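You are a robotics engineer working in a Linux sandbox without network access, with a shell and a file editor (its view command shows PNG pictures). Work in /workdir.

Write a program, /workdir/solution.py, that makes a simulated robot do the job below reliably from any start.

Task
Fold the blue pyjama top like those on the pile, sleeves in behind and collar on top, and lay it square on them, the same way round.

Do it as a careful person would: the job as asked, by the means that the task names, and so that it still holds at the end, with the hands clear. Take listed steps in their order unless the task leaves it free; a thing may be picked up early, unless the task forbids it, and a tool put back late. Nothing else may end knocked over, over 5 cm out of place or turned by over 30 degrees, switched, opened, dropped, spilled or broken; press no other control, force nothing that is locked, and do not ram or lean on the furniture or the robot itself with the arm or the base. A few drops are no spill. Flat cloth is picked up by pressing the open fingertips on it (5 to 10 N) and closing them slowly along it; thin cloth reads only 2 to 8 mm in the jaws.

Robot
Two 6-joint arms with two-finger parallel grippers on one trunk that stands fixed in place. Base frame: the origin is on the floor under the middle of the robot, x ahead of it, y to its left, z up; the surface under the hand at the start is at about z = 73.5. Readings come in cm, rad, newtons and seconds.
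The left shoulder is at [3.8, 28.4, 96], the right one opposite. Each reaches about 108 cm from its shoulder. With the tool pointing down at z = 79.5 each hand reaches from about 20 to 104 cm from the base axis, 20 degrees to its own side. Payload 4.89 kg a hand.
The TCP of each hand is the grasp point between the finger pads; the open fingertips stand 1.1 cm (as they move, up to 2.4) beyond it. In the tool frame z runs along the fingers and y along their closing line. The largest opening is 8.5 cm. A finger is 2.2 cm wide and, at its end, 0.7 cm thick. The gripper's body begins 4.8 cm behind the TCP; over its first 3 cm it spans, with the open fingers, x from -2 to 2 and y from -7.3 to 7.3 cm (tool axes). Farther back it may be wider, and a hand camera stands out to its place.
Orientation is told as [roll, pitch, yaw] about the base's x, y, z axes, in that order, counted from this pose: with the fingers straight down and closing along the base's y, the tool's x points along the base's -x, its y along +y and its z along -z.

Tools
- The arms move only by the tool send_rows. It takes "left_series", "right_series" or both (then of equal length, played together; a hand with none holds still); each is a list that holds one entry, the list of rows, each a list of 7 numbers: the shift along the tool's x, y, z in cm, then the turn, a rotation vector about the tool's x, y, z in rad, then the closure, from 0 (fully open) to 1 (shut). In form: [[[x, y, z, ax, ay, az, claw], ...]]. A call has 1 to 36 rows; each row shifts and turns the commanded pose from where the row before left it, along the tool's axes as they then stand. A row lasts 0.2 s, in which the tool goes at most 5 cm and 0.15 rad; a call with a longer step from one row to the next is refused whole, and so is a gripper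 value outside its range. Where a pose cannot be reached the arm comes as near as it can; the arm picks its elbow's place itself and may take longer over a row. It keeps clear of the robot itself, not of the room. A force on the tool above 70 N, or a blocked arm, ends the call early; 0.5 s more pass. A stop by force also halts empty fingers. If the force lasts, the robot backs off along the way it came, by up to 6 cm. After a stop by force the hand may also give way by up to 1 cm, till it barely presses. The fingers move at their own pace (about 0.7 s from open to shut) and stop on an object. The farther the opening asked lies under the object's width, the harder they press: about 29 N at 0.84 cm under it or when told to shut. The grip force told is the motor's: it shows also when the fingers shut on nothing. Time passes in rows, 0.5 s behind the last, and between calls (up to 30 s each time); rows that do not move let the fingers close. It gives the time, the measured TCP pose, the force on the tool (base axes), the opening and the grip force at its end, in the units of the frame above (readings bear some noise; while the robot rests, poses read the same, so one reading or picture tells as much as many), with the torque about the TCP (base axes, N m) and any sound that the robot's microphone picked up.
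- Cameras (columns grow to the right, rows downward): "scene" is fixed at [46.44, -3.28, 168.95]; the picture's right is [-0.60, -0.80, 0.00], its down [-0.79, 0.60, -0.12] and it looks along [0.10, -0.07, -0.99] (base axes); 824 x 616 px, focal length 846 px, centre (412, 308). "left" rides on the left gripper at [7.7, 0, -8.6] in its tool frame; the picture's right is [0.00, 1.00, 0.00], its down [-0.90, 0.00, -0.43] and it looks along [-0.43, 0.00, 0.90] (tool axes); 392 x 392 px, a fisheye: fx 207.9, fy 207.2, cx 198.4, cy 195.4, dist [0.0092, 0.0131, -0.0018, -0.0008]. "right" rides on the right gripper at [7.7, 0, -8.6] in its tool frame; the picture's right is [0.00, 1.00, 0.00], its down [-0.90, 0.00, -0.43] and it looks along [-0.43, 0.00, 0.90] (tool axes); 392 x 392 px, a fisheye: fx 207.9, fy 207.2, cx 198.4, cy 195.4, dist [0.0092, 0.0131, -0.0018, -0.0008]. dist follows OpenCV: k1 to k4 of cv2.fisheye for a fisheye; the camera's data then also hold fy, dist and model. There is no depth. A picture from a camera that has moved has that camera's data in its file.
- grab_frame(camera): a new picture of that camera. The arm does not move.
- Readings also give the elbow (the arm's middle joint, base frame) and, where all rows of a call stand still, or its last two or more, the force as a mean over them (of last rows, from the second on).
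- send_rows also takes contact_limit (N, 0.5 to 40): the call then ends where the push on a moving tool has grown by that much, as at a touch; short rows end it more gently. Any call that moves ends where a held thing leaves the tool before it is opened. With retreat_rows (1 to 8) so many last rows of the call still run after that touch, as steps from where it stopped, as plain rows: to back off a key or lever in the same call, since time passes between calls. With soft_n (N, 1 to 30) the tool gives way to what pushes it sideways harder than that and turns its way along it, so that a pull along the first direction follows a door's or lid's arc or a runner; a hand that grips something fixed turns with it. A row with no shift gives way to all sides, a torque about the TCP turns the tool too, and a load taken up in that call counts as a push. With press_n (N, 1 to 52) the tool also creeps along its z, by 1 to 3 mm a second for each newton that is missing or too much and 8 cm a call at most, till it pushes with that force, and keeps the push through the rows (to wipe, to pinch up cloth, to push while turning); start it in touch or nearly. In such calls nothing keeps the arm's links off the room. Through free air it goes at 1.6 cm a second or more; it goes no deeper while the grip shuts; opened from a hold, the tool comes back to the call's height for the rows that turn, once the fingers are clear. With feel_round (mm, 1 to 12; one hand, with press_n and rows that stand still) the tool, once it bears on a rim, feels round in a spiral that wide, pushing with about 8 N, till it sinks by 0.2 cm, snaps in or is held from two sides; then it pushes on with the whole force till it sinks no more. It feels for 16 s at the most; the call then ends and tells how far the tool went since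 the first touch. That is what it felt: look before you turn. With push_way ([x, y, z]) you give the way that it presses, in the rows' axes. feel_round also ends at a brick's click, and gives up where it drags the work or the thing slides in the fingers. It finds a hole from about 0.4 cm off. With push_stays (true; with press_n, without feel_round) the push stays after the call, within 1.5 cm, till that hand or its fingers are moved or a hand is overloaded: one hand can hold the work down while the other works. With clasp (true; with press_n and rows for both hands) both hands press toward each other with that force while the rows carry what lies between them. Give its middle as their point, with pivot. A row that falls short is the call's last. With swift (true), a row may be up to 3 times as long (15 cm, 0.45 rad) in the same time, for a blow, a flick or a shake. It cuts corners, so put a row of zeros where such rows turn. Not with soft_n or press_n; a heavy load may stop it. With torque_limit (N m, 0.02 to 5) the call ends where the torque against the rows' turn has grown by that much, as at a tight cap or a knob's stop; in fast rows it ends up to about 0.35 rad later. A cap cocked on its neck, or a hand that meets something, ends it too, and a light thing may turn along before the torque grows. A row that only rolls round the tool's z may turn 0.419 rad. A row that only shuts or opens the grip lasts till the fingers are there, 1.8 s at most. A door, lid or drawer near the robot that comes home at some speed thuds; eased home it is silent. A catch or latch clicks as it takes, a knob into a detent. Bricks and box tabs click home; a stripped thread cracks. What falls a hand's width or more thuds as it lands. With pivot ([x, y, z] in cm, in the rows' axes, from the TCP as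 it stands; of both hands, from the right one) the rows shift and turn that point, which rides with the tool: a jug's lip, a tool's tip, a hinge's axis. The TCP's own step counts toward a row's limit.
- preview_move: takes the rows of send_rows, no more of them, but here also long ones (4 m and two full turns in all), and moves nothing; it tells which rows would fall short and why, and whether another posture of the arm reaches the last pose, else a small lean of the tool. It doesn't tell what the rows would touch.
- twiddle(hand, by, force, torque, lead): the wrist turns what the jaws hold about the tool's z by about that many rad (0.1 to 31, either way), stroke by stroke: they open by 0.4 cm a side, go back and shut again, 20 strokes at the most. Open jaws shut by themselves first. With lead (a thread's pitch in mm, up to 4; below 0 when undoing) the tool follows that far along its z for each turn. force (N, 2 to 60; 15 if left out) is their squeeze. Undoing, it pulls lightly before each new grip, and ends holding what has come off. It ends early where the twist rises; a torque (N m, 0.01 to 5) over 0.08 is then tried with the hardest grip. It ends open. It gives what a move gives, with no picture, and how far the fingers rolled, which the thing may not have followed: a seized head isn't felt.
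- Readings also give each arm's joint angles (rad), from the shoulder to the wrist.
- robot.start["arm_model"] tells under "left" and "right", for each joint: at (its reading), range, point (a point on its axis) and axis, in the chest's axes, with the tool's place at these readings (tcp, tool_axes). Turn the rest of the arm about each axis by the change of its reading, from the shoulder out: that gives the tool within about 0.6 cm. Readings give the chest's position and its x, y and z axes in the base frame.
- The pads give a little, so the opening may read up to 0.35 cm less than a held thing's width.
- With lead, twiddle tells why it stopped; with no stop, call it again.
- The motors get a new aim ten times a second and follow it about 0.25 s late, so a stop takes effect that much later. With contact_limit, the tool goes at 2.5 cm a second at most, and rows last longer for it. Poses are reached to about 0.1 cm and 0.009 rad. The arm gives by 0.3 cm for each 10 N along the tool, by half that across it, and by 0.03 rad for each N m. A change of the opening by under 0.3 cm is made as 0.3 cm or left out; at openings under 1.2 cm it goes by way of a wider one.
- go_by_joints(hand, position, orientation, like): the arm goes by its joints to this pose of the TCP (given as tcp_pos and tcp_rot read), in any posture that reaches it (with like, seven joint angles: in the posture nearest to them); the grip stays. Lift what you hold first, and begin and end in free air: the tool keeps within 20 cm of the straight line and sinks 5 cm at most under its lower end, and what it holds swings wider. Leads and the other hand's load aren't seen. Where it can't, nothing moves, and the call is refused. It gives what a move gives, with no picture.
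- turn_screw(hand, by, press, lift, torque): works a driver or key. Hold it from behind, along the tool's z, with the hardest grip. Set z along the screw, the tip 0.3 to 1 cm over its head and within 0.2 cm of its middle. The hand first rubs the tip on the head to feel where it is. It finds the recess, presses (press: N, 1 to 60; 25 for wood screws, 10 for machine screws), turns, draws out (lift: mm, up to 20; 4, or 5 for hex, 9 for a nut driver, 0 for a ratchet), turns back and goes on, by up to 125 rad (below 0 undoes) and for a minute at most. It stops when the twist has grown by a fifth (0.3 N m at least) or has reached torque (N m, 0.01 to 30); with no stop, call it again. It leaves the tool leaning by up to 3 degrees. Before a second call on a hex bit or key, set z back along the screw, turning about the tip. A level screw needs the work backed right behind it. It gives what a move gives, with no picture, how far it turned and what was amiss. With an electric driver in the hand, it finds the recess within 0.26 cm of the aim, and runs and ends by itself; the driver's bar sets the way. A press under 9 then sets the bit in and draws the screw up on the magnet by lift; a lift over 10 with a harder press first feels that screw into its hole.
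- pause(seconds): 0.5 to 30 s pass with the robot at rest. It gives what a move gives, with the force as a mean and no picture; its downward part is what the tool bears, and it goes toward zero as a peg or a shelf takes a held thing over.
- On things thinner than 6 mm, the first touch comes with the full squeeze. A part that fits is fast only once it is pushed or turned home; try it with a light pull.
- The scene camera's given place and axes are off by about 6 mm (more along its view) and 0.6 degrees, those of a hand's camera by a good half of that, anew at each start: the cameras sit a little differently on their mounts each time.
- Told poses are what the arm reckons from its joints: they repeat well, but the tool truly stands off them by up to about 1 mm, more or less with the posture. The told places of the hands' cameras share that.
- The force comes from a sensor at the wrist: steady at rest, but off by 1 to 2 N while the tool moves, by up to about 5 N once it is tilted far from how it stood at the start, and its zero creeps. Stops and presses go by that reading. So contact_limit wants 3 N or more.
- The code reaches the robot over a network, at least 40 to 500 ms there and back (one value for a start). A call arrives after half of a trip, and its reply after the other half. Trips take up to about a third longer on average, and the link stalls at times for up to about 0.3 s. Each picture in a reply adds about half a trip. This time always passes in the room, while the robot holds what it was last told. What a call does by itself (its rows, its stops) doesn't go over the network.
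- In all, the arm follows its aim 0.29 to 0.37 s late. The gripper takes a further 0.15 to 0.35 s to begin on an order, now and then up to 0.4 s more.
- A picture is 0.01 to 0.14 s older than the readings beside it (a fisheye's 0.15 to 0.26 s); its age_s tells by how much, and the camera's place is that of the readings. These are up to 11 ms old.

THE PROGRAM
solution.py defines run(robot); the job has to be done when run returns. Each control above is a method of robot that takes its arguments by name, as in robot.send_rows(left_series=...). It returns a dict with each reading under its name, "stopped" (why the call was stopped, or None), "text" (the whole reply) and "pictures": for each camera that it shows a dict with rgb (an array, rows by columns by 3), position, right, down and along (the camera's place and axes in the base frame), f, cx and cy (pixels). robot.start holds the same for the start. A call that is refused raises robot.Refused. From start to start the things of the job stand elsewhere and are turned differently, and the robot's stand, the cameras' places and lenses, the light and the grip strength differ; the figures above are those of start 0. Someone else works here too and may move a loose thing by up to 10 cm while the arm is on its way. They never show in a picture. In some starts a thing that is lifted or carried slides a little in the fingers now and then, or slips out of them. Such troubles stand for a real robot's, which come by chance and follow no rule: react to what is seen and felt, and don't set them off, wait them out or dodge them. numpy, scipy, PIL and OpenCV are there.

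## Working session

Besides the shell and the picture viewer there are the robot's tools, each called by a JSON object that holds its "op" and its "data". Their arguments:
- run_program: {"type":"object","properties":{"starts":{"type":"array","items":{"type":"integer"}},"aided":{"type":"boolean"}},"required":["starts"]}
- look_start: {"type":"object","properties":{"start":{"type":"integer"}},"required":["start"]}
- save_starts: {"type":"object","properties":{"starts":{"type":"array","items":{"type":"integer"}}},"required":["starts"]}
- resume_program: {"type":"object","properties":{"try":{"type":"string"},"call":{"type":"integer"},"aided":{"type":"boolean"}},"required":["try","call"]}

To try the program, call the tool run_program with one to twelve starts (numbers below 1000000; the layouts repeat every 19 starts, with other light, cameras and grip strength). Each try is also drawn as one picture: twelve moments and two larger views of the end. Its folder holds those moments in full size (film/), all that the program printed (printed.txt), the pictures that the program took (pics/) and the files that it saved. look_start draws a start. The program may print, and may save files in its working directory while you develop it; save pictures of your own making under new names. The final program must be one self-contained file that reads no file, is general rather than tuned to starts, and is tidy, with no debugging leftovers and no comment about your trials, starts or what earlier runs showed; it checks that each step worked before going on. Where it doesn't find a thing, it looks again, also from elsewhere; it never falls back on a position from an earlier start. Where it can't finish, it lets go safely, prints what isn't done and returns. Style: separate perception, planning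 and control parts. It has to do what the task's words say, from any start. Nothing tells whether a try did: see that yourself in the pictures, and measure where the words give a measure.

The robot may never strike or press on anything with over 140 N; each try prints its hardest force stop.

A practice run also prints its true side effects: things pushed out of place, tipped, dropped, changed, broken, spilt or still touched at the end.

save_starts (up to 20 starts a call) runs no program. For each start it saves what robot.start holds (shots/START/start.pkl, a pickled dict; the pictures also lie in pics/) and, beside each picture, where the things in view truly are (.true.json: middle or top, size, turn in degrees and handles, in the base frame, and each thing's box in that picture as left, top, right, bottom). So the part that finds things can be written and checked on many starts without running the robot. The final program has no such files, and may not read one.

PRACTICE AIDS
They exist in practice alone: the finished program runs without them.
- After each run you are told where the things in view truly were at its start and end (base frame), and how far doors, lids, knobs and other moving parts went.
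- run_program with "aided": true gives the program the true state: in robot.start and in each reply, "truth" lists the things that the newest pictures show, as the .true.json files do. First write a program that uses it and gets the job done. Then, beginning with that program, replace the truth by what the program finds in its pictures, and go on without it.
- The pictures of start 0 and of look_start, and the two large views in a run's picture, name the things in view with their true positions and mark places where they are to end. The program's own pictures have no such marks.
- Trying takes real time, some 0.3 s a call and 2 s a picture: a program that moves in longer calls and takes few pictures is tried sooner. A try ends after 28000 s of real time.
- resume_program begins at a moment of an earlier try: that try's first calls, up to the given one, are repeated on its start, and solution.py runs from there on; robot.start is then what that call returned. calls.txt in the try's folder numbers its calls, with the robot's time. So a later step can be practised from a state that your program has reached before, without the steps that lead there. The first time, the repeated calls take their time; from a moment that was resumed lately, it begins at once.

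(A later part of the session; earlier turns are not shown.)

```bash
cd /workdir/dev; cat c_plan.py
```

```text
# --------------------------------------------------------------------------- planning

class Grip:
    """A pinch: the fingers stand `opening` apart round `spot` and close along `closing`.

    The hand follows by `sweep` while they close, so that the finger ahead can stay where it is.
    """

    def __init__(self, spot, closing, opening=3.2, sweep=0.0, lean=UPRIGHT, height=0.0):
        self.spot, self.closing = np.array(spot[:2], float), unit(closing)
        self.opening, self.sweep, self.lean, self.height = opening, sweep, np.array(lean, float), height
        self.held = self.spot + self.closing * sweep

    def twisted(self, angle):
        closing = direction(heading(self.closing) + angle)
        return Grip(self.held - closing * self.sweep, closing, self.opening, self.sweep, self.lean, self.height)


class Stroke:
    """A grip and the way points after it: (xy, z, turn since the pinch, the lean that suits the cloth best)."""

    def __init__(self, grip, way):
        self.grip = grip
        self.way = [(grip.held, TOUCH_Z + 0.2 + grip.height, 0.0, grip.lean)] + list(way)


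def shortage(room):
    """A cost that is nil with 3 cm of room or more, and steep with none."""
    return 0.04 * excess(3.0 - room) ** 2 + 30.0 * excess(0.5 - room)


class Room:
    """Checks poses against the arms' reach, each other and the furniture, and picks hands and leans."""

    LEANS = np.array([[0.0, 0.0]] + [r * direction(a) for r, n in ((0.25, 8), (0.5, 12), (0.75, 12))
                                     for a in np.arange(n) * 2 * np.pi / n])
    TILTS = np.array([0.0, 0.15, -0.15, 0.3, -0.3, 0.45, -0.45, 0.6, -0.6])

    def __init__(self, start):
        self.arms = {hand: ArmModel(start, hand) for hand in HANDS}
        self.table, self.things, self.surroundings, self.pile = None, [], [], None

    def furnish(self, table):
        """Takes note of the things on the table, and keeps off what may stand behind it and beside its far half."""
        self.table = table
        self.things = [Block(polygon, TABLE_Z + 4.8) for polygon in table.things]
        behind = Frame((table.far + 1, 0), (1, 0)).rectangle(50, 400)
        beside = Frame((table.near + 35, table.left + 52), (1, 0)).rectangle(100, 100)
        self.surroundings = [Block(behind, 300.0), Block(beside, TABLE_Z + 40)]

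    def _free(self, hand, poses):
        room, tails, heads = links = self.arms[hand].links(poses)
        points = tails[:, :, None] + (heads - tails)[:, :, None] * np.linspace(0, 1, 5)[:, None]
        over_table = np.delete(points[..., 2].min(2) - TABLE_Z - ArmModel.RADII, ArmModel.FINGERS, axis=1)
        room = np.minimum(room, over_table.min(1) - 1.0)
        for block in self.things + self.surroundings + ([self.pile.block] if self.pile else []):
            room = np.minimum(room, (block.gap(points).min(2) - ArmModel.RADII).min(1))
        return room, links

    def margin(self, paths):
        """The least room, in cm, along both hands' lists of poses; below 0 the move cannot be made."""
        rows = densify(paths, step=4.0, turn=0.25)
        (a, one), (b, two) = (self._free(hand, rows[hand]) for hand in HANDS)
        return float(min(a.min(), b.min(), link_gap(one, two).min() - 2.5))

    def eased(self, hand, wish):
        """The pose itself, or the one with the nearest lean that leaves the arm room."""
        poses = np.array([wish] + [changed(wish, lean=lean) for lean in self.LEANS])
        return poses[np.argmin(((poses - wish) ** 2).sum(1) + shortage(self._free(hand, poses)[0]))]

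    def viewpoint(self, hand, spot, height, yaw=0.0):
        """A pose within reach from which the hand's camera looks down on `spot`."""
        base = self.arms[hand].base[:2]
        out = spot + 0.12 * height * direction(yaw) - base
        place = base + unit(out) * np.clip(np.linalg.norm(out), 34.0, 74.0)
        return self.eased(hand, pose(place, TABLE_Z + height, yaw, gap=JAW))

    def _options(self, hand, grip, point, yaw, pinching):
        """The poses that may serve at one way point, with their costs and the arm's links."""
        xy, z, turn, wish = point
        leans = np.vstack([wish, self.LEANS])
        if pinching:
            leans = np.outer(self.TILTS, perp(grip.closing)) + np.clip(wish @ grip.closing, -0.1, 0.1) * grip.closing
        poses = np.array([pose(xy, z, yaw + turn, lean, pinching * (grip.opening + 2 * grip.sweep)) for lean in leans])
        if z < TABLE_Z + 11:
            slant = np.linalg.norm(leans, axis=1)
            poses[:, :2] += TIP * np.sinc(slant / np.pi)[:, None] * leans
            poses[:, 2] -= TIP * (1 - np.cos(slant)) - 0.9 * np.sin(slant)
        room, links = self._free(hand, poses)
        cost = ((leans - wish) ** 2).sum(1) + shortage(room)
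        best = np.argsort(cost)[:16]
        return poses[best], cost[best], [part[best] for part in links]

    def _cheapest(self, options):
        """The best leans along the way, given both hands' options at each way point, by dynamic programming."""
        total, trails, before = None, None, None
        for (lp, lc, ll), (rp, rc, rl) in zip(options["left"], options["right"]):
            i, j = np.indices((len(lp), len(rp))).reshape(2, -1)
            cost = lc[i] + rc[j] + shortage(link_gap([a[i] for a in ll], [a[j] for a in rl]) - 2.5)
            leans = np.hstack([lp[i, 4:6], rp[j, 4:6]])
            if total is None:
                total, trails = cost, [[pair] for pair in zip(lp[i], rp[j])]
            else:
                steps = total + 0.5 * ((leans[:, None] - before) ** 2).sum(-1)
                total = cost + steps.min(1)
                trails = [trails[k] + [pair] for k, pair in zip(steps.argmin(1), zip(lp[i], rp[j]))]
            before = leans
        trail = trails[int(total.argmin())]
        return float(total.min()), {hand: [pair[k] for pair in trail] for k, hand in enumerate(HANDS)}

    def _choices(self, hand, stroke, twists):
        """The few cheapest ways for one hand to do a stroke, each as (grip, options at the way points)."""
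        found = []
        for twist in twists:
            grip = stroke.grip.twisted(twist)
            for yaw in heading(grip.closing) + np.pi * (np.arange(-2, 2) + 0.5):
                way = [self._options(hand, grip, point, yaw, i == 0) for i, point in enumerate(stroke.way)]
                found.append((sum(options[1][0] for options in way) + abs(twist), grip, way))
        found.sort(key=lambda choice: choice[0])
        return [choice[1:] for choice in found[:1 + min(len(twists), 3)] if choice[0] < 30]

    def _best(self, strokes, twists):
        idle = {h: [(PARKED[h][None], np.zeros(1), self.arms[h].links(PARKED[h]))] * len(strokes[0].way) for h in HANDS}
        best, plan = np.inf, None
        for order in itertools.permutations(HANDS, len(strokes)):
            for choice in itertools.product(*(self._choices(hand, stroke, twists) for hand, stroke in zip(order, strokes))):
                cost, paths = self._cheapest({**idle, **{hand: way for hand, (_, way) in zip(order, choice)}})
                cost += 0.01 * sum(abs(path[0][3]) for path in paths.values())
                cost += sum(distance(grip.closing, stroke.grip.closing) for (grip, _), stroke in zip(choice, strokes))
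                if cost < best and self.margin(paths) > 0:
                    best, plan = cost, {hand: (grip, paths[hand]) for hand, (grip, _) in zip(order, choice)}
        print("PLAN twists %d cost %.2f" % (len(twists), best))  #DEV
        return best, plan

    def assign(self, strokes):
        """Returns {hand: (grip, poses)} for one or two strokes at once, or None; cramped grips are turned."""
        found = self._best(strokes, [0.0])
        if found[0] > 6.0:
            found = min(found, self._best(strokes, [0.0, 0.45, -0.45, 0.9, -0.9]), key=lambda f: f[0])
        return found[1]

    def strain(self, points):
        """For each hand, a rough cost of working at these points, too near to its shoulder or too far."""
        spans = np.array([np.linalg.norm(points - self.arms[hand].base[:2], axis=-1) for hand in HANDS])
        return 0.04 * excess(33.0 - spans) ** 2 + 0.025 * excess(spans - 81.0) ** 2

    def crowding(self, points, wish):
        """A cost for cloth at these points coming nearer than `wish` to the things on the table."""
        return sum(excess(wish - block.beside(points).min()) ** 2 for block in self.things)


def choose_site(room):
    """The frame in which the top is to lie while it is folded: clear of all else and within both hands' reach."""
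    table, pile = room.table, room.pile
    outline = np.vstack([rim(PATTERN), [(43.2, -9), (43.2, 0), (43.2, 9)]])
    pairs = np.array([[(3, 14), (32, 22)], [(3, -14), (32, -22)], [(40, 7.5), (40, -7.5)], [(-1, 7.5), (-1, -7.5)],
                      [(2, 13), (2, -13)], [(33, 20), (33, -20)]], float)

    def cost(site):
        cloth = site.at(*outline.T)
        strain = room.strain(site.at(pairs[..., 0], pairs[..., 1]))
        overhang = table.near - cloth[:, 0].min()
        return (np.minimum(strain[0, :, 0] + strain[1, :, 1], strain[0, :, 1] + strain[1, :, 0]).sum()
                + 3.0 * room.crowding(cloth, 1.5) + 0.03 * room.crowding(cloth, 5.0)
                + 0.5 * excess(5.0 - pile.block.beside(cloth).min()) ** 2
                + 0.004 * excess(46.0 - abs(site.at(10.0)[1] - pile.centre[1])) ** 2
                + 0.03 * excess(table.near + 6.0 - site.origin[0]) ** 2 + 0.5 * excess(overhang + 1.0) ** 2
                + excess(cloth[:, 1].max() + 1.0 - table.left) ** 2 + 4.0 * (heading(site.up) + 0.05) ** 2)

    return min((Frame((table.near + back, y), direction(angle)) for angle in (-0.3, -0.2, -0.1, 0.0, 0.1)
                for back in np.arange(-3.0, 15.0) for y in np.arange(-34.0, 11.0, 2.0)), key=cost)


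def laying(grips, frame, first, last, width, drop, squared=False):
    """Strokes that hang the cloth up between two grips at one station and lay it down toward another.

    The first grip ends on the frame's left. With `squared` the fingers are turned to close along the way; else
    they turn with the line between them.
    """
    start, end, across = frame.at(first), frame.at(last), frame.across
    way, middle, between = unit(end - start), (grips[0].held + grips[1].held) / 2, grips[0].held - grips[1].held
    swing = wrap(heading(across) - heading(between))
    strokes = []
    for grip, side in zip(grips, (1, -1)):
        out = side * across * width / 2
        half = side * direction(heading(between) + swing / 2) * (np.linalg.norm(between) + width) / 4
        turn = wrap(2 * (heading(way) - heading(grip.closing))) / 2 if squared else swing
        lean = way * (0.0 if squared else 0.3)
        strokes.append(Stroke(grip, [
            (grip.held, TOUCH_Z + 8, 0.0, grip.lean),
            ((middle + start) / 2 + half, TOUCH_Z + 0.7 * drop, turn / 2, UPRIGHT),
            (start - 2 * way + out, TOUCH_Z + drop + 3, turn, UPRIGHT),
            (start + 3 * way + out, TOUCH_Z + drop - 3, turn, UPRIGHT),
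            ((start + end) / 2 + out, TOUCH_Z + 0.42 * drop, turn, 0.6 * lean),
            (end - 5 * way + out, TOUCH_Z + 2.8, turn, lean),
            (end + out, TOUCH_Z + 0.8, turn, lean)]))
    return strokes


def loose_grips(shape, pair, frame):
    """Grips at a pair of loose corners, the one farther left first, with the wrists leaning off the heap."""
    grips = [Grip(spot, closing, opening=3.6, lean=0.25 * perp(closing) * np.sign(perp(closing) @ (spot - shape.centre)))
             for _, spot, closing, _ in pair]
    return sorted(grips, key=lambda grip: -grip.spot @ frame.across)


def hem_grips(hem):
    """Grips just inside the left and the right corner of the hem."""
    frame, left, right = hem
    return [Grip(corner + 0.9 * frame.up - side * 1.7 * frame.across, frame.up) for corner, side in ((left, 1), (right, -1))]


def edge_grip(edge, inward, inset, height=0.0):
    """A grip whose outer finger comes in from beyond the edge, so that the edge lies between the pads."""
    return Grip(edge + inset * inward, inward, sweep=1.6, lean=-0.09 * inward, height=height)


def arc(start, end, heights, lean, arch, count, drift=UPRIGHT):
    """Way points of a fold: over an arch, as high as that share of its half span, while the wrist leans ahead."""
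    rise = max(arch * distance(start, end) / 2, 2.5)
    return [((start + end) / 2 + (start - end) / 2 * np.cos(np.pi * u) + drift * min(1.0, 2 * u),
             TOUCH_Z + np.interp(u, (0, 1), heights) + rise * np.sin(np.pi * u), 0.0, unit(end - start) * lean * u)
            for u in np.arange(1, count + 1) / count]


def side_fold(shape, frame, side, width, stations):
    """Strokes that turn one side in, at these stations, so that it ends half of `width` from the middle line."""
    strokes = []
    for station in stations:
        grip = edge_grip(shape.edge(frame.at(station), side * frame.across), -side * frame.across, 0.9)
        along, across = frame.of(grip.held)
        line = width / 2 - np.interp(along, (3, 32), SIDE_BULGE)
        strokes.append(Stroke(grip, arc(grip.held, frame.at(along, side * 2 * line - across), (0.3, 0.9), 0.6, 0.8, 4)))
    return strokes


def collar_fold(strip, length, lift):
    """Strokes that bring the shoulders over the hem and leave a packet of that length.

    A straight lift before the fold draws the strip away from the table's edge.
    """
    frame, strokes = strip.frame, []
    for side in (1, -1):
        edge = strip.shape.edge(frame.at(strip.length / 2, side * (strip.width / 2 - 1.8)), frame.up)
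        grip = edge_grip(edge, -frame.up, 1.0, height=0.2)
        along, across = frame.of(grip.held)
        slide = np.interp(lift, (0, 4, 9, 12), (0, 0, 3.0, 4.6))
        end = frame.at(2 * (strip.length - length) - along - 4.8 + slide, across)
        way = arc(grip.held, end, (0.5, 1.8), 0.7, 0.6, 6, drift=0.4 * side * frame.across)
        if lift:
            way[0] = (grip.held, TOUCH_Z + lift, 0.0, UPRIGHT)
        strokes.append(Stroke(grip, way))
    return strokes


class Tow:
    """Ways to draw a folded top by one corner so that it swings round and ends in the frame `goal`.

    It follows the hand like a trailer whose axle lies a little behind its middle.
    """

    def __init__(self, packet, goal, room):
        self.packet, self.goal, self.room = packet, goal, room
        self.corner = np.array([1.6, 2.0 - packet.width / 2])
        self.lever = self.corner - (packet.length / 2 - 0.3, 0.0)
        self.bar = np.linalg.norm(self.lever) + 70.0 / np.linalg.norm(self.lever)

    def _track(self, lead_in, lead_out, straight):
        """The hand's places and the packet's headings while the axle runs along a Bezier curve and a line."""
        (start, first), (end, last) = ((frame.at(*self.corner), unit(frame.at(*self.lever) - frame.origin))
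                                       for frame in (self.packet.frame, self.goal))
        knots = np.array([start, start + lead_in * first, end - (straight + lead_out) * last, end - straight * last])
        knots -= self.bar * np.array([first, first, last, last])
        u = np.linspace(0, 1, 41)[:, None]
        axle = np.hstack([(1 - u) ** 3, 3 * u * (1 - u) ** 2, 3 * u ** 2 * (1 - u), u ** 3]) @ knots
        run = np.hstack([(1 - u) ** 2, 2 * u * (1 - u), u ** 2]) @ np.diff(knots, axis=0)
        headings = np.unwrap(np.arctan2(run[:, 1], run[:, 0]))
        places = np.vstack([axle + self.bar * direction(headings).T, end])
        run_up = np.r_[0, np.cumsum(np.linalg.norm(np.diff(places, axis=0), axis=1))]
        even = np.linspace(0, run_up[-1], int(run_up[-1]) + 2)
        return (np.column_stack([np.interp(even, run_up, column) for column in places.T]),
                np.interp(even, run_up, np.r_[headings, headings[-1]]))

    def _cost(self, places, headings):
        """Sharp turns buckle the packet, and an edge that meets the pile broadside pushes it along."""
        room, packet = self.room, self.packet
        steps = np.linspace(0.3, 1.0, 8)[:, None]
        edges = np.vstack([steps * (packet.length - 3.0, 0.0), steps * (0.0, packet.width - 3.5),
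                           [(packet.length - 3.0, packet.width - 3.5)]])
        up = direction(headings - heading(self.lever)).T[:, None]
        cloth = places[:, None] + edges[:, :1] * up + edges[:, 1:] * up[..., ::-1] * (-1, 1)
        arrival = (room.pile.block.beside(cloth) < 0.5).argmax(0)[:16].reshape(2, 8)
        broadside = excess(2.0 - (arrival[:, 2:] - arrival[:, :-2]))
        skew = np.arcsin(np.clip(np.abs(np.diff(headings)) * self.bar, 0, 1))
        return (0.1 * (broadside ** 2).sum() + 2.0 * (excess(skew - 0.75) ** 2).sum() + 0.05 * (skew ** 2).sum()
                + 0.3 * room.strain(places).sum(1).min() + room.crowding(np.vstack([places, *cloth]), 5.0)
                + excess(cloth[..., 0].max() + 4.0 - room.table.far) ** 2 + 0.01 * len(places))

    def strokes(self):
        """The best few ways, the best first."""
        leads = (6, 11, 17, 24, 32, 42)
        tracks = [self._track(*shape) for shape in itertools.product(leads, leads, (3, 8, 14, 21))]
        frame, pile = self.packet.frame, self.room.pile
        grip = Grip(frame.at(*self.corner), frame.up + frame.across, opening=4.5, height=0.3)
        for places, headings in sorted(tracks, key=lambda track: self._cost(*track))[:6]:
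            print("TOW cost %.2f n %d" % (self._cost(places, headings), len(places)))  #DEV
            heights = np.interp(pile.block.beside(places), (6, 14), (pile.top + TIP + TOW_OVER, TOUCH_Z + 1.5))
            heights[-6:] = np.linspace(heights[-6], pile.top + TIP + 1.2, 6)
            picks = np.r_[np.linspace(0, len(places) - 6, len(places) // 7).astype(int)[1:], len(places) - 1]
            yield Stroke(grip, [(places[i], heights[i], headings[i] - headings[0], 0.6 * direction(headings[i]))
                                for i in picks])


SIDE_BULGE = (0.9, 0.5)     # how far a side's fold ends beyond the line it is mirrored in, at the hem and at the sleeve
TOW_OVER = 2.5
```

```bash
cd /workdir/dev; cat d_ctl.py
```

```text
# --------------------------------------------------------------------------- control

class Arms:
    """Moves both hands along poses, and pinches, carries and lets go of cloth."""

    def __init__(self, robot, room):
        self.robot, self.room = robot, room
        self.reading = robot.start
        self.mount = {hand: None for hand in HANDS}
        self.aim = {hand: pose((0, 0), 0, gap=min(self.opening(hand), JAW)) for hand in HANDS}
        self.aim = {hand: self.measured(hand) for hand in HANDS}

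    def measured(self, hand):
        axes = Rotation.from_euler("xyz", self.reading[hand + "_tcp_rot"]).as_matrix()
        lean = unit(axes[:2, 2]) * np.arccos(np.clip(axes[2, 2], -1, 1))
        upright = Rotation.from_rotvec([lean[1], -lean[0], 0]).as_matrix() @ axes
        yaw = self.aim[hand][3] + wrap(heading(upright[:2, 0]) - self.aim[hand][3])
        place = self.reading[hand + "_tcp_pos"]
        return pose(place, place[2], yaw, lean, self.aim[hand][6])

    def opening(self, hand):
        return float(self.reading[hand + "_finger_gap"])

    def force(self, hand):
        return np.array(self.reading.get(hand + "_mean force", self.reading[hand + "_force"]), float)

    def holds(self, hands):
        return all(0.1 < self.opening(hand) < 2.5 for hand in hands)

    def picture(self, hand):
        self.last_frame = self.robot.grab_frame(camera=hand)  #DEV
        return Camera(self.last_frame["pictures"][hand], self.mount[hand])  #DEV
        return Camera(self.robot.grab_frame(camera=hand)["pictures"][hand], self.mount[hand])

    def _send(self, rows, **options):
        """Plays rows of poses in one call and tells whether the hands got to the last ones."""
        series = {}
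        for hand, poses in rows.items():
            chain = np.vstack([self.aim[hand], poses])
            axes = tool_axes(chain)
            shifts = np.einsum("nij,ni->nj", axes[:-1], np.diff(chain[:, :3], axis=0))
            turns = Rotation.from_matrix(axes[:-1].transpose(0, 2, 1) @ axes[1:]).as_rotvec()
            closure = np.clip(1 - chain[1:, 6:] / JAW, 0, 1)
            series[hand + "_series"] = [np.hstack([shifts, turns, closure]).tolist()]
        self.reading = self.robot.send_rows(**series, **options)
        arrived = not self.reading["stopped"]
        for hand, poses in rows.items():
            self.aim[hand] = poses[-1].copy()
            actual = self.measured(hand)
            there = distance(actual[:3], poses[-1][:3]) < 0.8 and distance(actual[3:6], poses[-1][3:6]) < 0.1
            arrived &= there
            if not there or self.reading["stopped"] or options or self.force(hand)[2] < 3:
                self.aim[hand] = actual
        LOG(self, rows, arrived, options)  #DEV
        return arrived

    def follow(self, paths, step=4.8, settle=0):
        """Moves the given hands through their lists of poses; tells whether they got to the end."""
        rows = densify({hand: [self.aim[hand]] + list(path) for hand, path in paths.items()}, step)
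        rows = {hand: np.vstack([r] + [r[-1]] * settle) for hand, r in rows.items()}
        count = len(next(iter(rows.values())))
        return all(self._send({hand: r[i:i + 36] for hand, r in rows.items()}) for i in range(0, count, 36))

    def _route(self, goals):
        """Paths to the goals over everything on the table; where need be, one hand waits or goes aside."""
        lifted, above = ({h: self.room.eased(h, changed(p[h], z=max(p[h][2], TABLE_Z + 15))) for h in HANDS}
                         for p in (self.aim, goals))
        stages = {"n": lifted, "g": above, "p": PARKED}
        best = None
        for route in ("", "gn", "ng", "pn pg", "np gp", "pp", "pn pp pg", "np pp gp", "pn pp gp", "np pp pg"):
            paths = {h: [lifted[h]] + [stages[stop[k]][h] for stop in route.split()] + [above[h]]
                     for k, h in enumerate(HANDS)}
            margin = self.room.margin(paths)
            if best is None or margin > best[0] + 0.3:
                best = margin, paths
            if margin > 0.5:
                break
        return {hand: best[1][hand] + [goals[hand]] for hand in HANDS}

    def travel(self, goals, settle=0):
        """Takes empty hands to their goals; a hand with none is parked."""
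        goals = {**PARKED, **goals}
        if not (self.follow(self._route(goals), settle=settle) or self.follow(self._route(goals), settle=settle)):
            raise Missed("an arm did not get to its place")

    def hover(self, plan):
        """Brings the open fingers over their grips."""
        self.travel({hand: self._raised(hand, self._opened(*part), 7.0) for hand, part in plan.items()}, settle=1)

    @staticmethod
    def _opened(grip, poses):
        return changed(poses[0], xy=poses[0][:2] - grip.closing * grip.sweep, gap=grip.opening)

    def _raised(self, hand, start, by):
        return self.room.eased(hand, changed(start, z=start[2] + by))

    def pinch(self, plan):
        """Presses the open fingertips on the cloth and closes them along it; an empty hand tries farther in."""
        starts = {hand: self._opened(*part) for hand, part in plan.items()}
        empty = list(plan)
        for _ in range(3):
            self.follow({hand: [changed(starts[hand], z=starts[hand][2] + 2), starts[hand]] for hand in empty})
            for _ in range(3):
                self._send({hand: np.array([self.aim[hand]] * 3) for hand in empty}, press_n=7.0)
                if min(self.force(hand)[2] for hand in empty) > 4.0:
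                    break
            rows = {}
            for hand in empty:
                grip, start = plan[hand][0], self.aim[hand]
                shut = changed(start, xy=start[:2] + grip.closing * grip.sweep, gap=0.0)
                rows[hand] = np.array([(start + shut) / 2 if grip.sweep else start, shut])
            self._send(rows, press_n=7.0)
            empty = [hand for hand in empty if not self.holds([hand])]
            if not empty:
                return
            self.follow({hand: [changed(self.aim[hand], z=self.aim[hand][2] + 2)] for hand in empty})
            for hand in empty:
                starts[hand][:2] += 0.7 * plan[hand][0].closing
            self.follow({hand: [changed(starts[hand], z=starts[hand][2] + 2)] for hand in empty}, settle=2)
        self.let_go()
        raise Missed("the fingers did not take up the cloth")

    def carry(self, paths, step=4.0):
        """Takes the cloth along the paths. After a stop the hands go on while one of them still holds it."""
        for _ in range(3):
            if self.follow({hand: [changed(p, gap=0.0) for p in path] for hand, path in paths.items()}, step):
                return
            if not any(self.holds([hand]) for hand in paths):
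                return
            hand, path = next(iter(paths.items()))
            passed = int(np.argmin([distance(p[:3], self.aim[hand][:3]) for p in path]))
            paths = {hand: path[min(passed + 1, len(path) - 1):] for hand, path in paths.items()}

    def stretch(self):
        """Moves the hands apart till the cloth between them is taut; returns each hand's shift."""
        apart = unit((self.aim["left"] - self.aim["right"])[:2])
        ways, gained = {"left": apart / 2, "right": -apart / 2}, 0.0
        while self.holds(HANDS) and gained < 14.0:
            pull = (self.force("right") - self.force("left"))[:2] @ apart / 2
            if pull > 2.2:
                break
            step = 2.6 if pull < 1.0 else 1.3
            self.carry({hand: [changed(self.aim[hand], xy=self.aim[hand][:2] + step * ways[hand])] for hand in HANDS})
            gained += step
        return {hand: gained * way for hand, way in ways.items()}

    def release(self, paths, opening=1.8):
        """Opens the fingers a little and draws them off the cloth, on along the way that they came."""
        moves = {}
        for hand, path in paths.items():
            now = self.aim[hand]
            onward = unit(path[-1][:2] - path[-2][:2])
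            opened = changed(now, xy=now[:2] + onward * opening / 3, gap=opening)
            back = opened.copy()
            back[:3] -= 3.5 * tool_axes(now)[:, 2]
            back[:2] += 1.5 * onward
            moves[hand] = self.room.eased(hand, opened), self.room.eased(hand, back)
        self.follow({hand: [move[0]] for hand, move in moves.items()}, settle=1)
        self.follow({hand: [move[1]] for hand, move in moves.items()}, step=2.0)

    def let_go(self):
        """Lowers whatever a hand still holds, opens the fingers and lifts them clear."""
        for hand in HANDS:
            if self.holds([hand]) and self.aim[hand][6] == 0 and self.aim[hand][2] > TOUCH_Z + 8:
                self.follow({hand: [self.room.eased(hand, changed(self.aim[hand], z=TOUCH_Z + 8))]})
        self.follow({hand: [changed(p, gap=max(p[6], 3.0))] for hand, p in self.aim.items()}, settle=2)
        self.follow({hand: [self._raised(hand, p, excess(TOUCH_Z + 8 - p[2]))] for hand, p in self.aim.items()})
```

```bash
cd /workdir/dev; cat e_job.py
```

```text
# --------------------------------------------------------------------------- the job

class Eyes:
    """Takes the hands' cameras to where they see the table, the pile and the top."""

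    STANDS = (((50, 5), (50, -58)), ((62, 20), (52, -85)), ((62, -8), (36, -92)))

    def __init__(self, arms, room):
        self.arms, self.room = arms, room
        self.where = None

    def look(self, spot, height, z, yaw=0.0, hand="right"):
        self.arms.travel({hand: self.room.viewpoint(hand, spot, height, yaw)}, settle=2)
        return TopView(self.arms.picture(hand), z)

    def survey(self):
        """Finds the table with the things on it, the pile and the loose top."""
        cameras, places = [], []
        for stands in self.STANDS:
            self.arms.travel({hand: self.room.eased(hand, pose(xy, TABLE_Z + 48, gap=JAW))
                              for hand, xy in zip(HANDS, stands)}, settle=2)
            cameras += [self.arms.picture(hand) for hand in HANDS]
            try:
                self.room.furnish(Table(cameras))
            except Missed:
                continue
            for camera in cameras[-2:]:
                for shape in TopView(camera, TABLE_Z + 3).shapes(self.room.table.top(3.0)):
                    if shape.whole and all(distance(shape.centre, other.centre) > 12 for other in places):
                        places.append(shape)
            if len(places) >= 2 and any(self._measure_pile(shape.centre)
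                                        for shape in sorted(places, key=squareness, reverse=True)):
                break
        else:
            raise Trouble("the pile and the loose top were not both found")
        self.where = max(places, key=lambda shape: (distance(shape.centre, self.room.pile.centre) > 15, shape.area)).centre
        for polygon in self.room.table.things:
            spot = min(rim(polygon), key=lambda point: distance(point, self.where))
            hand = min(HANDS, key=lambda h: distance(self.room.arms[h].base[:2], spot))
            cameras.append(self.look(spot, 36, TABLE_Z, hand=hand).camera)
        self.room.furnish(Table(cameras))

    def _folded_top(self, spot, z, yaw=0.0, offset=0.0):
        view = self.look(spot + offset * direction(yaw), 31, z, yaw)
        shapes = [shape for shape in view.shapes() if looks_folded(shape) and distance(shape.centre, spot) < 15]
        return (view.camera, shapes[0]) if shapes else None

    def _measure_pile(self, spot):
        """Looks at the pile from three sides, which also tells its height and how the camera sits."""
        z = TABLE_Z + 3.4
        for _ in range(2):
            first = self._folded_top(spot, z)
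            if first is None:
                return False
            spot = first[1].centre
            views = [first] + [self._folded_top(spot, z, yaw, -6.0) for yaw in (1.3, -1.9)]
            if all(view and distance(view[1].centre, spot) < 2.0 for view in views):
                self.arms.mount["right"], z = triangulate(*zip(*views), z)
                break
        return self.check_pile(spot, z + 0.8)

    def check_pile(self, spot, top):
        """Measures where the pile lies now; tells whether it was found."""
        seen = self._folded_top(spot, top - 0.8)
        if seen:
            self.room.pile = Pile(seen[1], top)
            P = self.room.pile; print("PILE", P.centre, "%.1f" % np.degrees(heading(P.frame.up)), "%.1f x %.1f top %.1f" % (P.length, P.width, top), [(x["centre"], x.get("yaw")) for x in truth(self.arms.last_frame, "folded pyjama top")])  #DEV
        return seen is not None

    def top(self, height=40, z=TABLE_Z + 0.3):
        """The outline of the loose top, looked for where it was last and then all over the table."""
        table, spot = self.room.table, self.where
        elsewhere = [np.array([table.near + 25, y]) for y in (-15, -50, 10, -80)]
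        for attempt in range(7):
            view = self.look(spot, height + 2 * min(attempt, 3), z)
            shapes = [shape for shape in view.shapes(table.top(8.0) & ~self.room.pile.hidden(view)) if shape.area > 210]
            if shapes:
                shape = min(shapes, key=lambda s: distance(s.centre, spot))
                if shape.whole and distance(shape.centre, spot) < 12:
                    self.where = shape.centre
                    SEEN(self, view, shape)  #DEV
                    return shape
                spot = shape.centre
            elif elsewhere:
                spot = elsewhere.pop(0)
        raise Trouble("the loose top is not to be seen")


class Job:
    """Spreads the top face down, folds its sides in and its shoulders over, and draws it onto the pile."""

    def __init__(self, robot):
        self.room = Room(robot.start)
        self.arms = Arms(robot, self.room)
        self.eyes = Eyes(self.arms, self.room)
        self.site = None

    def take(self, shape, alternatives):
        """Pinches the cloth for the first list of strokes that the arms can do, and returns the hands' paths."""
        for strokes in alternatives:
            plan = self.room.assign(strokes)
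            if plan:
                break
        else:
            raise Trouble("the arms cannot reach the cloth where they would have to")
        MARK(self.eyes, plan)  #DEV
        self.arms.hover(plan)
        hand = max(plan)
        if has_moved(shape, TopView(self.arms.picture(hand), shape.z, jaws_open=False), plan[hand][0].spot):
            raise Missed("the top has been moved")
        self.arms.pinch(plan)
        return {hand: poses[1:] for hand, (_, poses) in plan.items()}

    def move(self, paths, opening=1.8):
        """Carries the pinched cloth along the paths and lets go; tells whether the hands held it to the end."""
        self.arms.carry(paths)
        held = self.arms.holds(paths)
        self.arms.release(paths, opening)
        return held

    def stretch_out(self, shape):
        """Hangs the heap up by its two outermost corners, draws it taut and lays it down away from the robot."""
        pairs = [loose_grips(shape, pair, self.site) for pair in outermost_pairs(shape)[:3]]
        first, last = CUFF_WAY
        paths = self.take(shape, (laying(grips, self.site, first + shift, last + shift, 35, CUFF_DROP, squared=True)
                                  for grips in pairs for shift in (0, 5, -5)))
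        self.arms.carry({hand: path[:3] for hand, path in paths.items()}, step=4.8)
        shifts = self.arms.stretch()
        self.move({hand: [changed(p, xy=p[:2] + shifts[hand]) for p in path[3:]] for hand, path in paths.items()})
        self.eyes.where = self.site.at(20.0)

    def lay_by_hem(self, shape, hem):
        """Lifts the top by its hem and lays it down toward the robot; returns the way that its collar then points."""
        grips, up = hem_grips(hem), hem[0].up
        if len(shape.marks) >= 3:
            grips, up = grips[::-1], -up
        turn = wrap(heading(self.site.up) - heading(up))
        frame = self.site if abs(turn) < 1.7 else self.site.turned(np.sign(turn) * 1.55 - turn, 22.0)
        first, drop = HEM_WAY
        self.move(self.take(shape, (laying(grips, frame, first - less, 1.9, 26.5, drop - less) for less in (0, 4, 8))))
        self.eyes.where = frame.at(21.0)
        return frame.up

    def lies_ready(self, top):
        hanging = excess(self.room.table.near + 1.0 - top.frame.origin[0]) * 3
        print("FLAT", top.frame.origin, "%.2f" % heading(top.frame.up), "L %.1f w %.1f flat %.3f marks %d" % (top.length, top.width, top.flatness(), len(top.shape.marks)), top.shape.sleeve_tip(top.frame, 1), top.shape.sleeve_tip(top.frame, -1))  #DEV
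        return (not top.shape.marks and top.flatness() > 0.85 and top.length > TOP_LENGTH - 1.8 - hanging
                and top.frame.up @ self.site.up > 0.97 and distance(top.frame.origin, self.site.origin) < 6)

    def spread(self):
        """Lays the top flat and face down in the site, and returns its measures."""
        expected = None
        for _ in range(SPREAD_TRIES):
            shape = self.eyes.top()
            hem = find_hem(shape, expected)
            try:
                if hem is None:
                    self.stretch_out(shape)
                    expected = self.site.up
                    continue
                top = Garment(shape, hem[0].up, 22.0)
                if self.lies_ready(top):
                    return top
                expected = self.lay_by_hem(shape, hem)
            except Missed as reason:
                print("MISSED", reason)  #DEV
                continue
        raise Trouble("the top could not be spread flat")

    def fold_side(self, frame, shape, side):
        """Turns one side with its sleeve in, and returns the top's frame and outline after that."""
        width = self.room.pile.width + 1.0
        for attempt in range(4):
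            hem_station = max(3.0, self.room.table.near + 3.5 - frame.origin[0])
            stations = [station for station in (hem_station, shape.sleeve_tip(frame, side)[0] + 0.3)
                        if side * frame.of(shape.edge(frame.at(station), side * frame.across))[1] > width / 2 + 3.0]
            if not stations:
                return frame, shape
            try:
                self.move(self.take(shape, [side_fold(shape, frame, side, width, stations)]))
            except Missed as reason:
                print("MISSED", reason)  #DEV
            before, shape = shape, self.eyes.top()
            frame = followed(frame, before, shape, -side)
            print("SIDE", side, extents(frame.of(shape.points), np.arange(3, 40, 4), 0)[:, (side + 1) // 2])  #DEV
        raise Spoilt("a side does not stay folded in")

    def fold_over(self, shape, up):
        """Brings the shoulders over the hem, and returns the packet."""
        strip = Garment(shape, up, 34.0)
        print("STRIP", strip.frame.origin, "%.2f L %.1f w %.1f" % (heading(strip.frame.up), strip.length, strip.width))  #DEV
        behind = strip.frame.at(strip.length - TOP_LENGTH)[0] - self.room.table.near
        lift = LIFT if LIFT is not None else (0.0 if behind > 4 else 9.0 if behind > 1 else 12.0)
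        self.move(self.take(shape, [collar_fold(strip, self.room.pile.length + 1.0, lift)]))
        self.eyes.where = strip.frame.at(10.0)
        return -strip.frame.up

    def stack(self, up):
        self.eyes.check_pile(self.room.pile.centre, self.room.pile.top)
        shape = self.eyes.top(30, TABLE_Z + 1.5)
        packet, pile = Garment(shape, up, 16.0), self.room.pile
        print("PACKET", packet.frame.origin, "%.2f L %.1f w %.1f" % (heading(packet.frame.up), packet.length, packet.width), "marks", packet.frame.of(shape.mark_places()).mean(0))  #DEV
        goal = Frame(pile.frame.at(-(pile.length + 1.0) / 2), pile.frame.up)
        self.move(self.take(shape, ([stroke] for stroke in Tow(packet, goal, self.room).strokes())), opening=2.4)
        FINAL(self)  #DEV

    def run(self):
        self.eyes.survey()
        self.site = choose_site(self.room)
        T = self.room.table; print("SITE", self.site.origin, heading(self.site.up), "table", np.array([T.near, T.far, T.left]), T.things)  #DEV
        top = self.spread()
        frame, shape = top.frame, top.shape
        for side in (-1, 1):
            frame, shape = self.fold_side(frame, shape, side)
        self.stack(self.fold_over(shape, frame.up))


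def run(robot):
    job = Job(robot)
    try:
        job.run()
    except (Trouble, robot.Refused) as reason:
        print("Not done: %s." % reason)
        job.arms.let_go()


CUFF_WAY, CUFF_DROP, HEM_WAY, LIFT, SPREAD_TRIES = (2, 35), 33, (42, 40), None, 4
```

```bash
cd /workdir/runs; for s in 5 0 7 15 13 6; do echo "== $s"; grep -E "^(PILE|PACKET|TOW|END)" 014_start$s/log.txt | cut -c1-420; tail -12 014_start$s/log.txt | grep " mv" | cut -c1-200; done; ls 014_start5 014_start5/film
```

```text
== 5
PILE [ 52.66 -62.11] 2.5 21.1 x 17.2 top 77.6 [([53.1, -62.0, 76.6], -87.0), ([53.0, -61.6, 74.5], -90.0)]
PILE [ 52.64 -62.11] 2.5 21.2 x 17.2 top 77.6 [([53.1, -62.0, 76.6], -87.0), ([53.0, -61.6, 74.5], -90.0)]
PACKET [ 53.62 -18.88] -3.08 L 21.4 w 18.5 marks [ 8.84 -1.61]
TOW cost 3.31 n 89
END [-16.27 -12.09] [8.71 8.22] marks [-4.8  -2.91] [{'own_corners': [[59.8, -60.4, 78.1], [59.3, -65.3, 78.4], [50.8, -63.6, 79.0], [45.0, -54.1, 75.8]], 'neck': [60.5, -63.3, 77.1], 'top_z': 81.7, 'lies_open': 0.26, 'corners': [[41.9, -71.2, 79.2], [61.6, -71.6, 78.6], [60.3, -54.2, 75.1], [41.1, -55.9, 78.5]]}] [([46.9, -66.1, 76.6], -90.0), ([49.6, -64.1, 74.5], -93.0)]
  mv t=178.6 w=1124 n=10  | l [ 38.06  39.93 113.55   0.    -0.    -0.  ] g8.53 F[-1.0, -1.1, -0.2] | r [ 51.69 -11.78  83.34  -0.72  -0.     0.  ] g4.55 F[0.0, 0.6, 0.8] 
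  mv t=180.8 w=1133 n=3  | r [ 51.53 -11.77  76.57  -0.72   0.    -0.  ] g4.55 F[0.4, 0.1, 4.5] 
  mv t=182.4 w=1151 n=3 {'press_n': 7.0} | r [ 51.59 -11.74  76.53  -0.72  -0.    -0.  ] g4.61 F[0.2, 0.0, 6.2] 
  mv t=186.0 w=1192 n=2 {'press_n': 7.0} | r [ 51.61 -11.77  76.69  -0.72  -0.     0.  ] g0.64 F[0.5, -0.5, 7.9] 
  mv t=194.2 w=1309 n=36  | r [ 44.4  -69.31  81.39  -3.86  -0.43  -0.41] g0.55 F[1.1, 1.1, 2.0] 
  mv t=195.3 w=1325 n=1  | r [ 42.41 -70.68  81.32  -3.88  -0.45  -0.4 ] g0.55 F[0.4, 1.6, 2.3] 
  mv t=197.3 w=1342 n=2  | r [ 41.77 -71.1   81.33  -3.88  -0.45  -0.4 ] g2.35 F[0.0, 0.7, 1.7] 
  mv t=198.9 w=1352 n=3  | r [ 38.99 -73.25  84.2   -3.89  -0.45  -0.4 ] g2.35 F[0.4, 0.9, 1.6] 
  mv t=206.7 w=1358 n=34  | l [ 38.05  40.   113.47   0.    -0.    -0.  ] g8.53 F[0.1, -0.8, 0.5] | r [ 56.47 -62.07 105.42  -0.    -0.    -0.  ] g8.53 F[-0.3, 0.4, 0.1] 
== 0
PILE [ 71.72 -53.53] 10.2 21.3 x 17.3 top 78.7 [([72.1, -53.6, 76.6], -80.0), ([72.0, -52.6, 74.5], -82.0)]
PILE [ 71.72 -53.53] 10.2 21.3 x 17.4 top 78.7 [([72.1, -53.6, 76.6], -80.0), ([72.0, -52.6, 74.5], -82.0)]
PACKET [ 60.25 -15.59] 3.11 L 22.0 w 19.2 marks [8.84 0.49]
TOW cost 4.39 n 83
END [-19.08 -14.62] [11.07  8.68] marks [-4.91 -2.65] [{'own_corners': [[82.5, -57.0, 74.6], [78.5, -65.6, 75.1], [69.8, -57.3, 79.0], [76.1, -60.3, 78.9]], 'neck': [81.0, -59.9, 74.5], 'top_z': 81.2, 'lies_open': 0.25, 'corners': [[80.7, -67.7, 73.7], [82.9, -49.9, 78.0], [66.1, -47.4, 79.6], [61.9, -64.1, 79.9]]}] [([65.1, -57.4, 76.6], -111.0), ([68.5, -56.1, 74.5], -98.0)]
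  mv t=191.4 w=1165 n=22  | l [ 38.01  39.98 113.49   0.     0.01  -0.  ] g8.53 F[-1.1, -0.9, -0.6] | r [59.08 -8.19 83.51  2.33  0.1  -0.11] g4.4 F[-0.8, -0.3, 0.1] 
  mv t=193.1 w=1173 n=3  | r [59.2  -8.21 76.66  2.32  0.11 -0.11] g4.43 F[-1.2, -0.9, 2.9] 
  mv t=194.6 w=1185 n=3 {'press_n': 7.0} | r [59.17 -8.17 76.59  2.33  0.1  -0.1 ] g4.43 F[-0.1, -1.1, 5.6] 
  mv t=197.6 w=1219 n=2 {'press_n': 7.0} | r [59.17 -8.21 76.74  2.32  0.1  -0.1 ] g0.73 F[-0.5, -1.7, 7.3] 
  mv t=205.0 w=1321 n=33  | r [ 62.8  -63.77  81.79  -0.61  -0.39  -0.47] g0.65 F[0.1, -0.6, 0.1] 
  mv t=206.9 w=1337 n=2  | r [ 62.13 -64.13  81.82  -0.61  -0.38  -0.47] g2.43 F[-0.3, -0.6, -0.4] 
  mv t=208.3 w=1346 n=3  | r [ 59.46 -66.36  84.66  -0.61  -0.38  -0.47] g2.43 F[-0.5, -1.3, 0.2] 
  mv t=211.3 w=1350 n=11  | l [ 38.02  39.95 113.49  -0.01   0.    -0.  ] g8.53 F[-0.7, -1.1, 0.0] | r [ 75.54 -53.6  105.52  -0.01  -0.    -0.  ] g8.53 F[-0.5, -0.4, -0.4] 
== 7
PILE [ 53.65 -78.8 ] 5.8 21.1 x 17.1 top 77.7 [([53.9, -78.8, 76.6], -84.0), ([53.9, -78.1, 74.5], -87.0)]
PILE [ 53.67 -78.81] 5.7 21.1 x 17.1 top 77.7 [([53.9, -78.8, 76.6], -84.0), ([53.9, -78.1, 74.5], -87.0)]
PACKET [ 44.78 -17.48] 3.12 L 20.3 w 16.5 marks [ 6.95 -0.04]
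TOW cost 3.99 n 99
END [-18.66 -12.38] [9.98 8.73] marks [-5.94 -2.5 ] [{'own_corners': [[58.2, -76.2, 78.6], [55.5, -87.9, 78.6], [52.7, -86.1, 79.2], [50.9, -76.9, 78.6]], 'neck': [61.9, -83.0, 76.0], 'top_z': 81.8, 'lies_open': 0.23, 'corners': [[61.4, -91.0, 77.0], [62.9, -74.8, 76.8], [45.5, -72.3, 78.1], [43.3, -87.9, 79.3]]}] [([46.3, -81.2, 76.6], -107.0), ([49.6, -81.0, 74.5], -100.0)]
  mv t=183.1 w=1167 n=11  | l [ 37.99  39.98 113.44  -0.     0.    -0.  ] g8.53 F[0.4, -0.2, -0.1] | r [ 43.49 -11.54  83.47  -0.81   0.11  -0.11] g4.56 F[-1.3, 0.2, 1.4] 
  mv t=184.7 w=1175 n=3  | r [ 43.63 -11.45  76.62  -0.81   0.1   -0.1 ] g4.56 F[-0.9, 0.2, 3.6] 
  mv t=186.1 w=1192 n=3 {'press_n': 7.0} | r [ 43.6  -11.47  76.54  -0.81   0.1   -0.1 ] g4.59 F[-0.3, 0.4, 6.2] 
  mv t=188.8 w=1229 n=2 {'press_n': 7.0} | r [ 43.65 -11.51  76.76  -0.8    0.1   -0.1 ] g0.73 F[-0.3, -0.8, 7.3] 
  mv t=196.7 w=1339 n=36  | r [ 43.76 -86.92  80.85  -3.83  -0.44  -0.41] g0.65 F[0.9, 0.3, 1.4] 
  mv t=197.9 w=1351 n=2  | r [ 43.01 -87.25  80.78  -3.83  -0.44  -0.41] g2.43 F[-1.1, 0.0, -1.3] 
  mv t=199.2 w=1359 n=3  | r [ 40.2  -89.22  83.81  -3.83  -0.44  -0.41] g2.43 F[-1.5, -0.8, -1.3] 
  mv t=206.6 w=1366 n=33  | l [ 38.01  39.99 113.47   0.     0.     0.  ] g8.53 F[0.3, -0.3, 0.5] | r [ 57.57 -78.86 105.5   -0.    -0.     0.  ] g8.37 F[-0.1, -0.5, 0.2] 
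== 15
PILE [ 65.16 -71.96] -14.5 21.6 x 17.4 top 78.1 [([65.5, -72.1, 76.6], -105.0), ([65.3, -71.9, 74.5], -107.0)]
PILE [ 65.12 -71.95] -14.5 21.6 x 17.4 top 78.1 [([65.5, -72.1, 76.6], -105.0), ([65.3, -71.9, 74.5], -107.0)]
PACKET [ 56.12 -11.79] -3.12 L 22.0 w 17.8 marks [9.79 0.61]
TOW cost 21.18 n 108
END [-18.05 -15.  ] [11.57 11.49] marks [-4.22 -1.86] [{'own_corners': [[72.0, -72.1, 78.7], [60.0, -84.9, 77.8], [69.2, -76.4, 78.7], [60.3, -82.0, 79.2]], 'neck': [71.0, -82.0, 74.5], 'top_z': 81.4, 'lies_open': 0.24, 'corners': [[64.5, -89.0, 74.6], [76.1, -79.0, 77.7], [61.8, -64.7, 79.4], [51.6, -77.1, 80.5]]}] [([59.3, -70.4, 76.6], -139.0), ([62.0, -70.9, 74.5], -124.0)]
  mv t=184.2 w=1229 n=22  | l [ 38.07  40.05 113.55  -0.01  -0.    -0.  ] g8.53 F[-0.7, 1.0, -0.1] | r [54.67 -5.08 83.55  2.38  0.1  -0.1 ] g4.43 F[0.5, 0.6, -0.5] 
  mv t=185.7 w=1238 n=3  | r [54.67 -5.21 76.61  2.38  0.11 -0.11] g4.43 F[0.2, 1.3, 3.2] 
  mv t=187.0 w=1252 n=3 {'press_n': 7.0} | r [54.69 -5.15 76.54  2.38  0.11 -0.1 ] g4.46 F[1.3, 0.2, 5.8] 
  mv t=189.3 w=1282 n=2 {'press_n': 7.0} | r [54.69 -5.18 76.72  2.38  0.11 -0.1 ] g0.76 F[-1.5, -0.3, 7.7] 
  mv t=197.4 w=1383 n=36  | r [ 64.18 -81.51  82.47  -0.5   -0.36  -0.49] g0.65 F[0.3, 2.1, -3.0] 
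  mv t=199.3 w=1407 n=6  | r [ 52.77 -76.75  81.81  -1.04  -0.55  -0.23] g0.65 F[0.2, 1.2, -2.2] 
  mv t=200.5 w=1417 n=2  | r [ 51.94 -76.72  81.79  -1.04  -0.55  -0.23] g2.45 F[-0.6, 1.6, -2.8] 
  mv t=201.8 w=1423 n=3  | r [ 48.66 -77.34  84.67  -1.04  -0.55  -0.23] g2.45 F[-0.2, 1.2, -3.0] 
  mv t=205.1 w=1426 n=13  | l [ 37.98  39.97 113.44  -0.    -0.     0.  ] g8.53 F[0.2, 1.2, 0.2] | r [ 68.97 -71.85 105.44   0.    -0.    -0.  ] g8.53 F[-0.2, 0.3, -0.4] 
== 13
PILE [ 50.16 -65.19] -4.0 21.2 x 17.4 top 78.3 [([50.5, -65.3, 76.6], -94.0), ([50.3, -65.3, 74.5], -96.0)]
PILE [ 50.26 -65.19] -3.9 21.3 x 17.4 top 78.3 [([50.5, -65.3, 76.6], -94.0), ([50.3, -65.3, 74.5], -96.0)]
PACKET [ 51.31 -16.87] -3.02 L 20.4 w 17.8 marks [ 6.49 -0.36]
TOW cost 3.23 n 102
END [-11.46  -9.77] [9.67 9.08] marks [-2.99 -1.11] [{'own_corners': [[59.0, -62.8, 78.6], [58.1, -68.3, 78.8], [48.1, -63.8, 78.6], [51.6, -60.2, 78.6]], 'neck': [58.8, -67.3, 79.5], 'top_z': 80.8, 'lies_open': 0.26, 'corners': [[58.1, -75.4, 78.2], [59.4, -56.6, 78.8], [39.5, -56.6, 78.2], [38.6, -73.6, 79.6]]}] [([50.2, -65.4, 76.6], -94.0), ([50.2, -65.4, 74.5], -96.0)]
  mv t=168.0 w=1056 n=9  | l [ 38.03  39.99 113.54   0.     0.     0.  ] g8.51 F[-1.0, -0.4, -1.3] | r [ 48.95 -10.28  83.39  -0.67  -0.     0.  ] g4.49 F[-0.2, -0.9, -0.2] 
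  mv t=169.8 w=1066 n=3  | r [ 48.88 -10.2   76.52  -0.67   0.01   0.  ] g4.49 F[0.7, -0.3, 3.4] 
  mv t=171.2 w=1080 n=3 {'press_n': 7.0} | r [ 48.93 -10.18  76.43  -0.67   0.01   0.  ] g4.51 F[0.2, 0.2, 5.8] 
  mv t=174.2 w=1116 n=2 {'press_n': 7.0} | r [ 48.92 -10.19  76.65  -0.67  -0.     0.  ] g0.64 F[-1.3, -1.5, 8.6] 
  mv t=182.2 w=1211 n=36  | r [ 53.92 -66.03  82.88  -3.74  -0.38  -0.46] g0.53 F[0.5, -0.4, -0.3] 
  mv t=184.1 w=1237 n=5  | r [ 39.21 -72.24  81.93  -3.99  -0.48  -0.36] g0.53 F[-0.1, -0.1, 0.1] 
  mv t=186.1 w=1259 n=2  | r [ 38.54 -72.73  81.92  -3.99  -0.48  -0.35] g2.4 F[0.8, 0.2, 0.2] 
  mv t=187.5 w=1272 n=3  | r [ 35.67 -74.79  84.73  -3.99  -0.49  -0.36] g2.4 F[-1.0, 0.0, -0.1] 
  mv t=195.3 w=1279 n=35  | l [ 38.    39.97 113.45   0.     0.     0.  ] g8.51 F[0.2, 0.3, -0.6] | r [ 54.23 -65.1  105.5   -0.     0.    -0.  ] g8.51 F[0.2, 0.3, -0.1] 
== 6
PILE [ 39.66 -66.97] 1.4 21.3 x 17.3 top 77.6 [([39.9, -67.0, 76.6], -88.0), ([39.8, -66.6, 74.5], -91.0)]
PILE [ 39.61 -66.98] 1.6 21.1 x 17.3 top 77.6 [([39.9, -67.0, 76.6], -88.0), ([39.8, -66.6, 74.5], -91.0)]
PACKET [ 41.79 -22.76] 3.14 L 21.8 w 17.6 marks [9.19 1.09]
TOW cost 2.99 n 98
END [-11.85 -11.76] [10.3   8.06] marks [-2.61 -1.11] [{'own_corners': [[47.5, -67.2, 79.3], [46.7, -71.2, 78.7], [38.6, -70.4, 78.4], [33.4, -64.8, 78.7]], 'neck': [49.2, -67.9, 78.9], 'top_z': 82.2, 'lies_open': 0.27, 'corners': [[47.5, -78.1, 80.2], [49.5, -59.9, 78.1], [29.5, -59.5, 79.3], [27.8, -75.9, 79.0]]}] [([39.1, -67.4, 76.6], -89.0), ([39.3, -66.9, 74.5], -91.0)]
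  mv t=197.9 w=1237 n=10  | l [ 38.03  39.99 113.53  -0.    -0.     0.  ] g8.51 F[0.5, -0.3, 0.3] | r [ 40.11 -15.9   83.39  -0.79   0.    -0.  ] g4.49 F[0.1, 0.1, -0.2] 
  mv t=200.3 w=1248 n=3  | r [ 40.33 -15.98  76.54  -0.79   0.     0.  ] g4.49 F[-0.3, 0.5, 2.7] 
  mv t=202.0 w=1267 n=3 {'press_n': 7.0} | r [ 40.27 -16.02  76.44  -0.79   0.     0.  ] g4.53 F[-0.1, 0.1, 5.6] 
  mv t=204.8 w=1306 n=2 {'press_n': 7.0} | r [ 40.29 -15.99  76.71  -0.79  -0.     0.  ] g0.76 F[-0.3, -1.0, 5.6] 
  mv t=213.1 w=1403 n=36  | r [ 40.59 -68.62  82.21  -3.77  -0.42  -0.43] g0.69 F[0.5, -0.3, 0.4] 
  mv t=215.0 w=1424 n=4  | r [ 29.3  -74.87  81.35  -3.9   -0.46  -0.38] g0.69 F[1.1, -0.2, 0.0] 
  mv t=217.1 w=1438 n=2  | r [ 28.74 -75.41  81.35  -3.9   -0.46  -0.38] g2.37 F[0.7, -0.2, 0.3] 
  mv t=218.7 w=1447 n=3  | r [ 25.96 -77.52  84.24  -3.9   -0.46  -0.38] g2.37 F[-0.1, -0.4, 0.7] 
  mv t=226.7 w=1452 n=34  | l [ 38.04  40.   113.53   0.    -0.     0.  ] g8.51 F[0.2, 0.0, 0.2] | r [ 43.36 -67.1  105.54  -0.01  -0.     0.  ] g8.51 F[-0.5, -0.1, -0.6] 
014_start5:
calls.txt
cam_1.pkl
cam_2.pkl
cam_3.pkl
cam_4.pkl
cam_5.pkl
cam_6.pkl
cam_end.pkl
end_truth.pkl
film
film.png
log.txt
o_1.png
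o_2.png
o_3.png
o_4.png
o_5.png
o_6.png
o_end.png
pics
pile.pkl
printed.txt
solution.py

014_start5/film:
00_0s.png
01_20s.png
02_36s.png
03_52s.png
04_65s.png
05_82s.png
06_99s.png
07_121s.png
08_137s.png
09_162s.png
10_194s.png
11_207s.png
```

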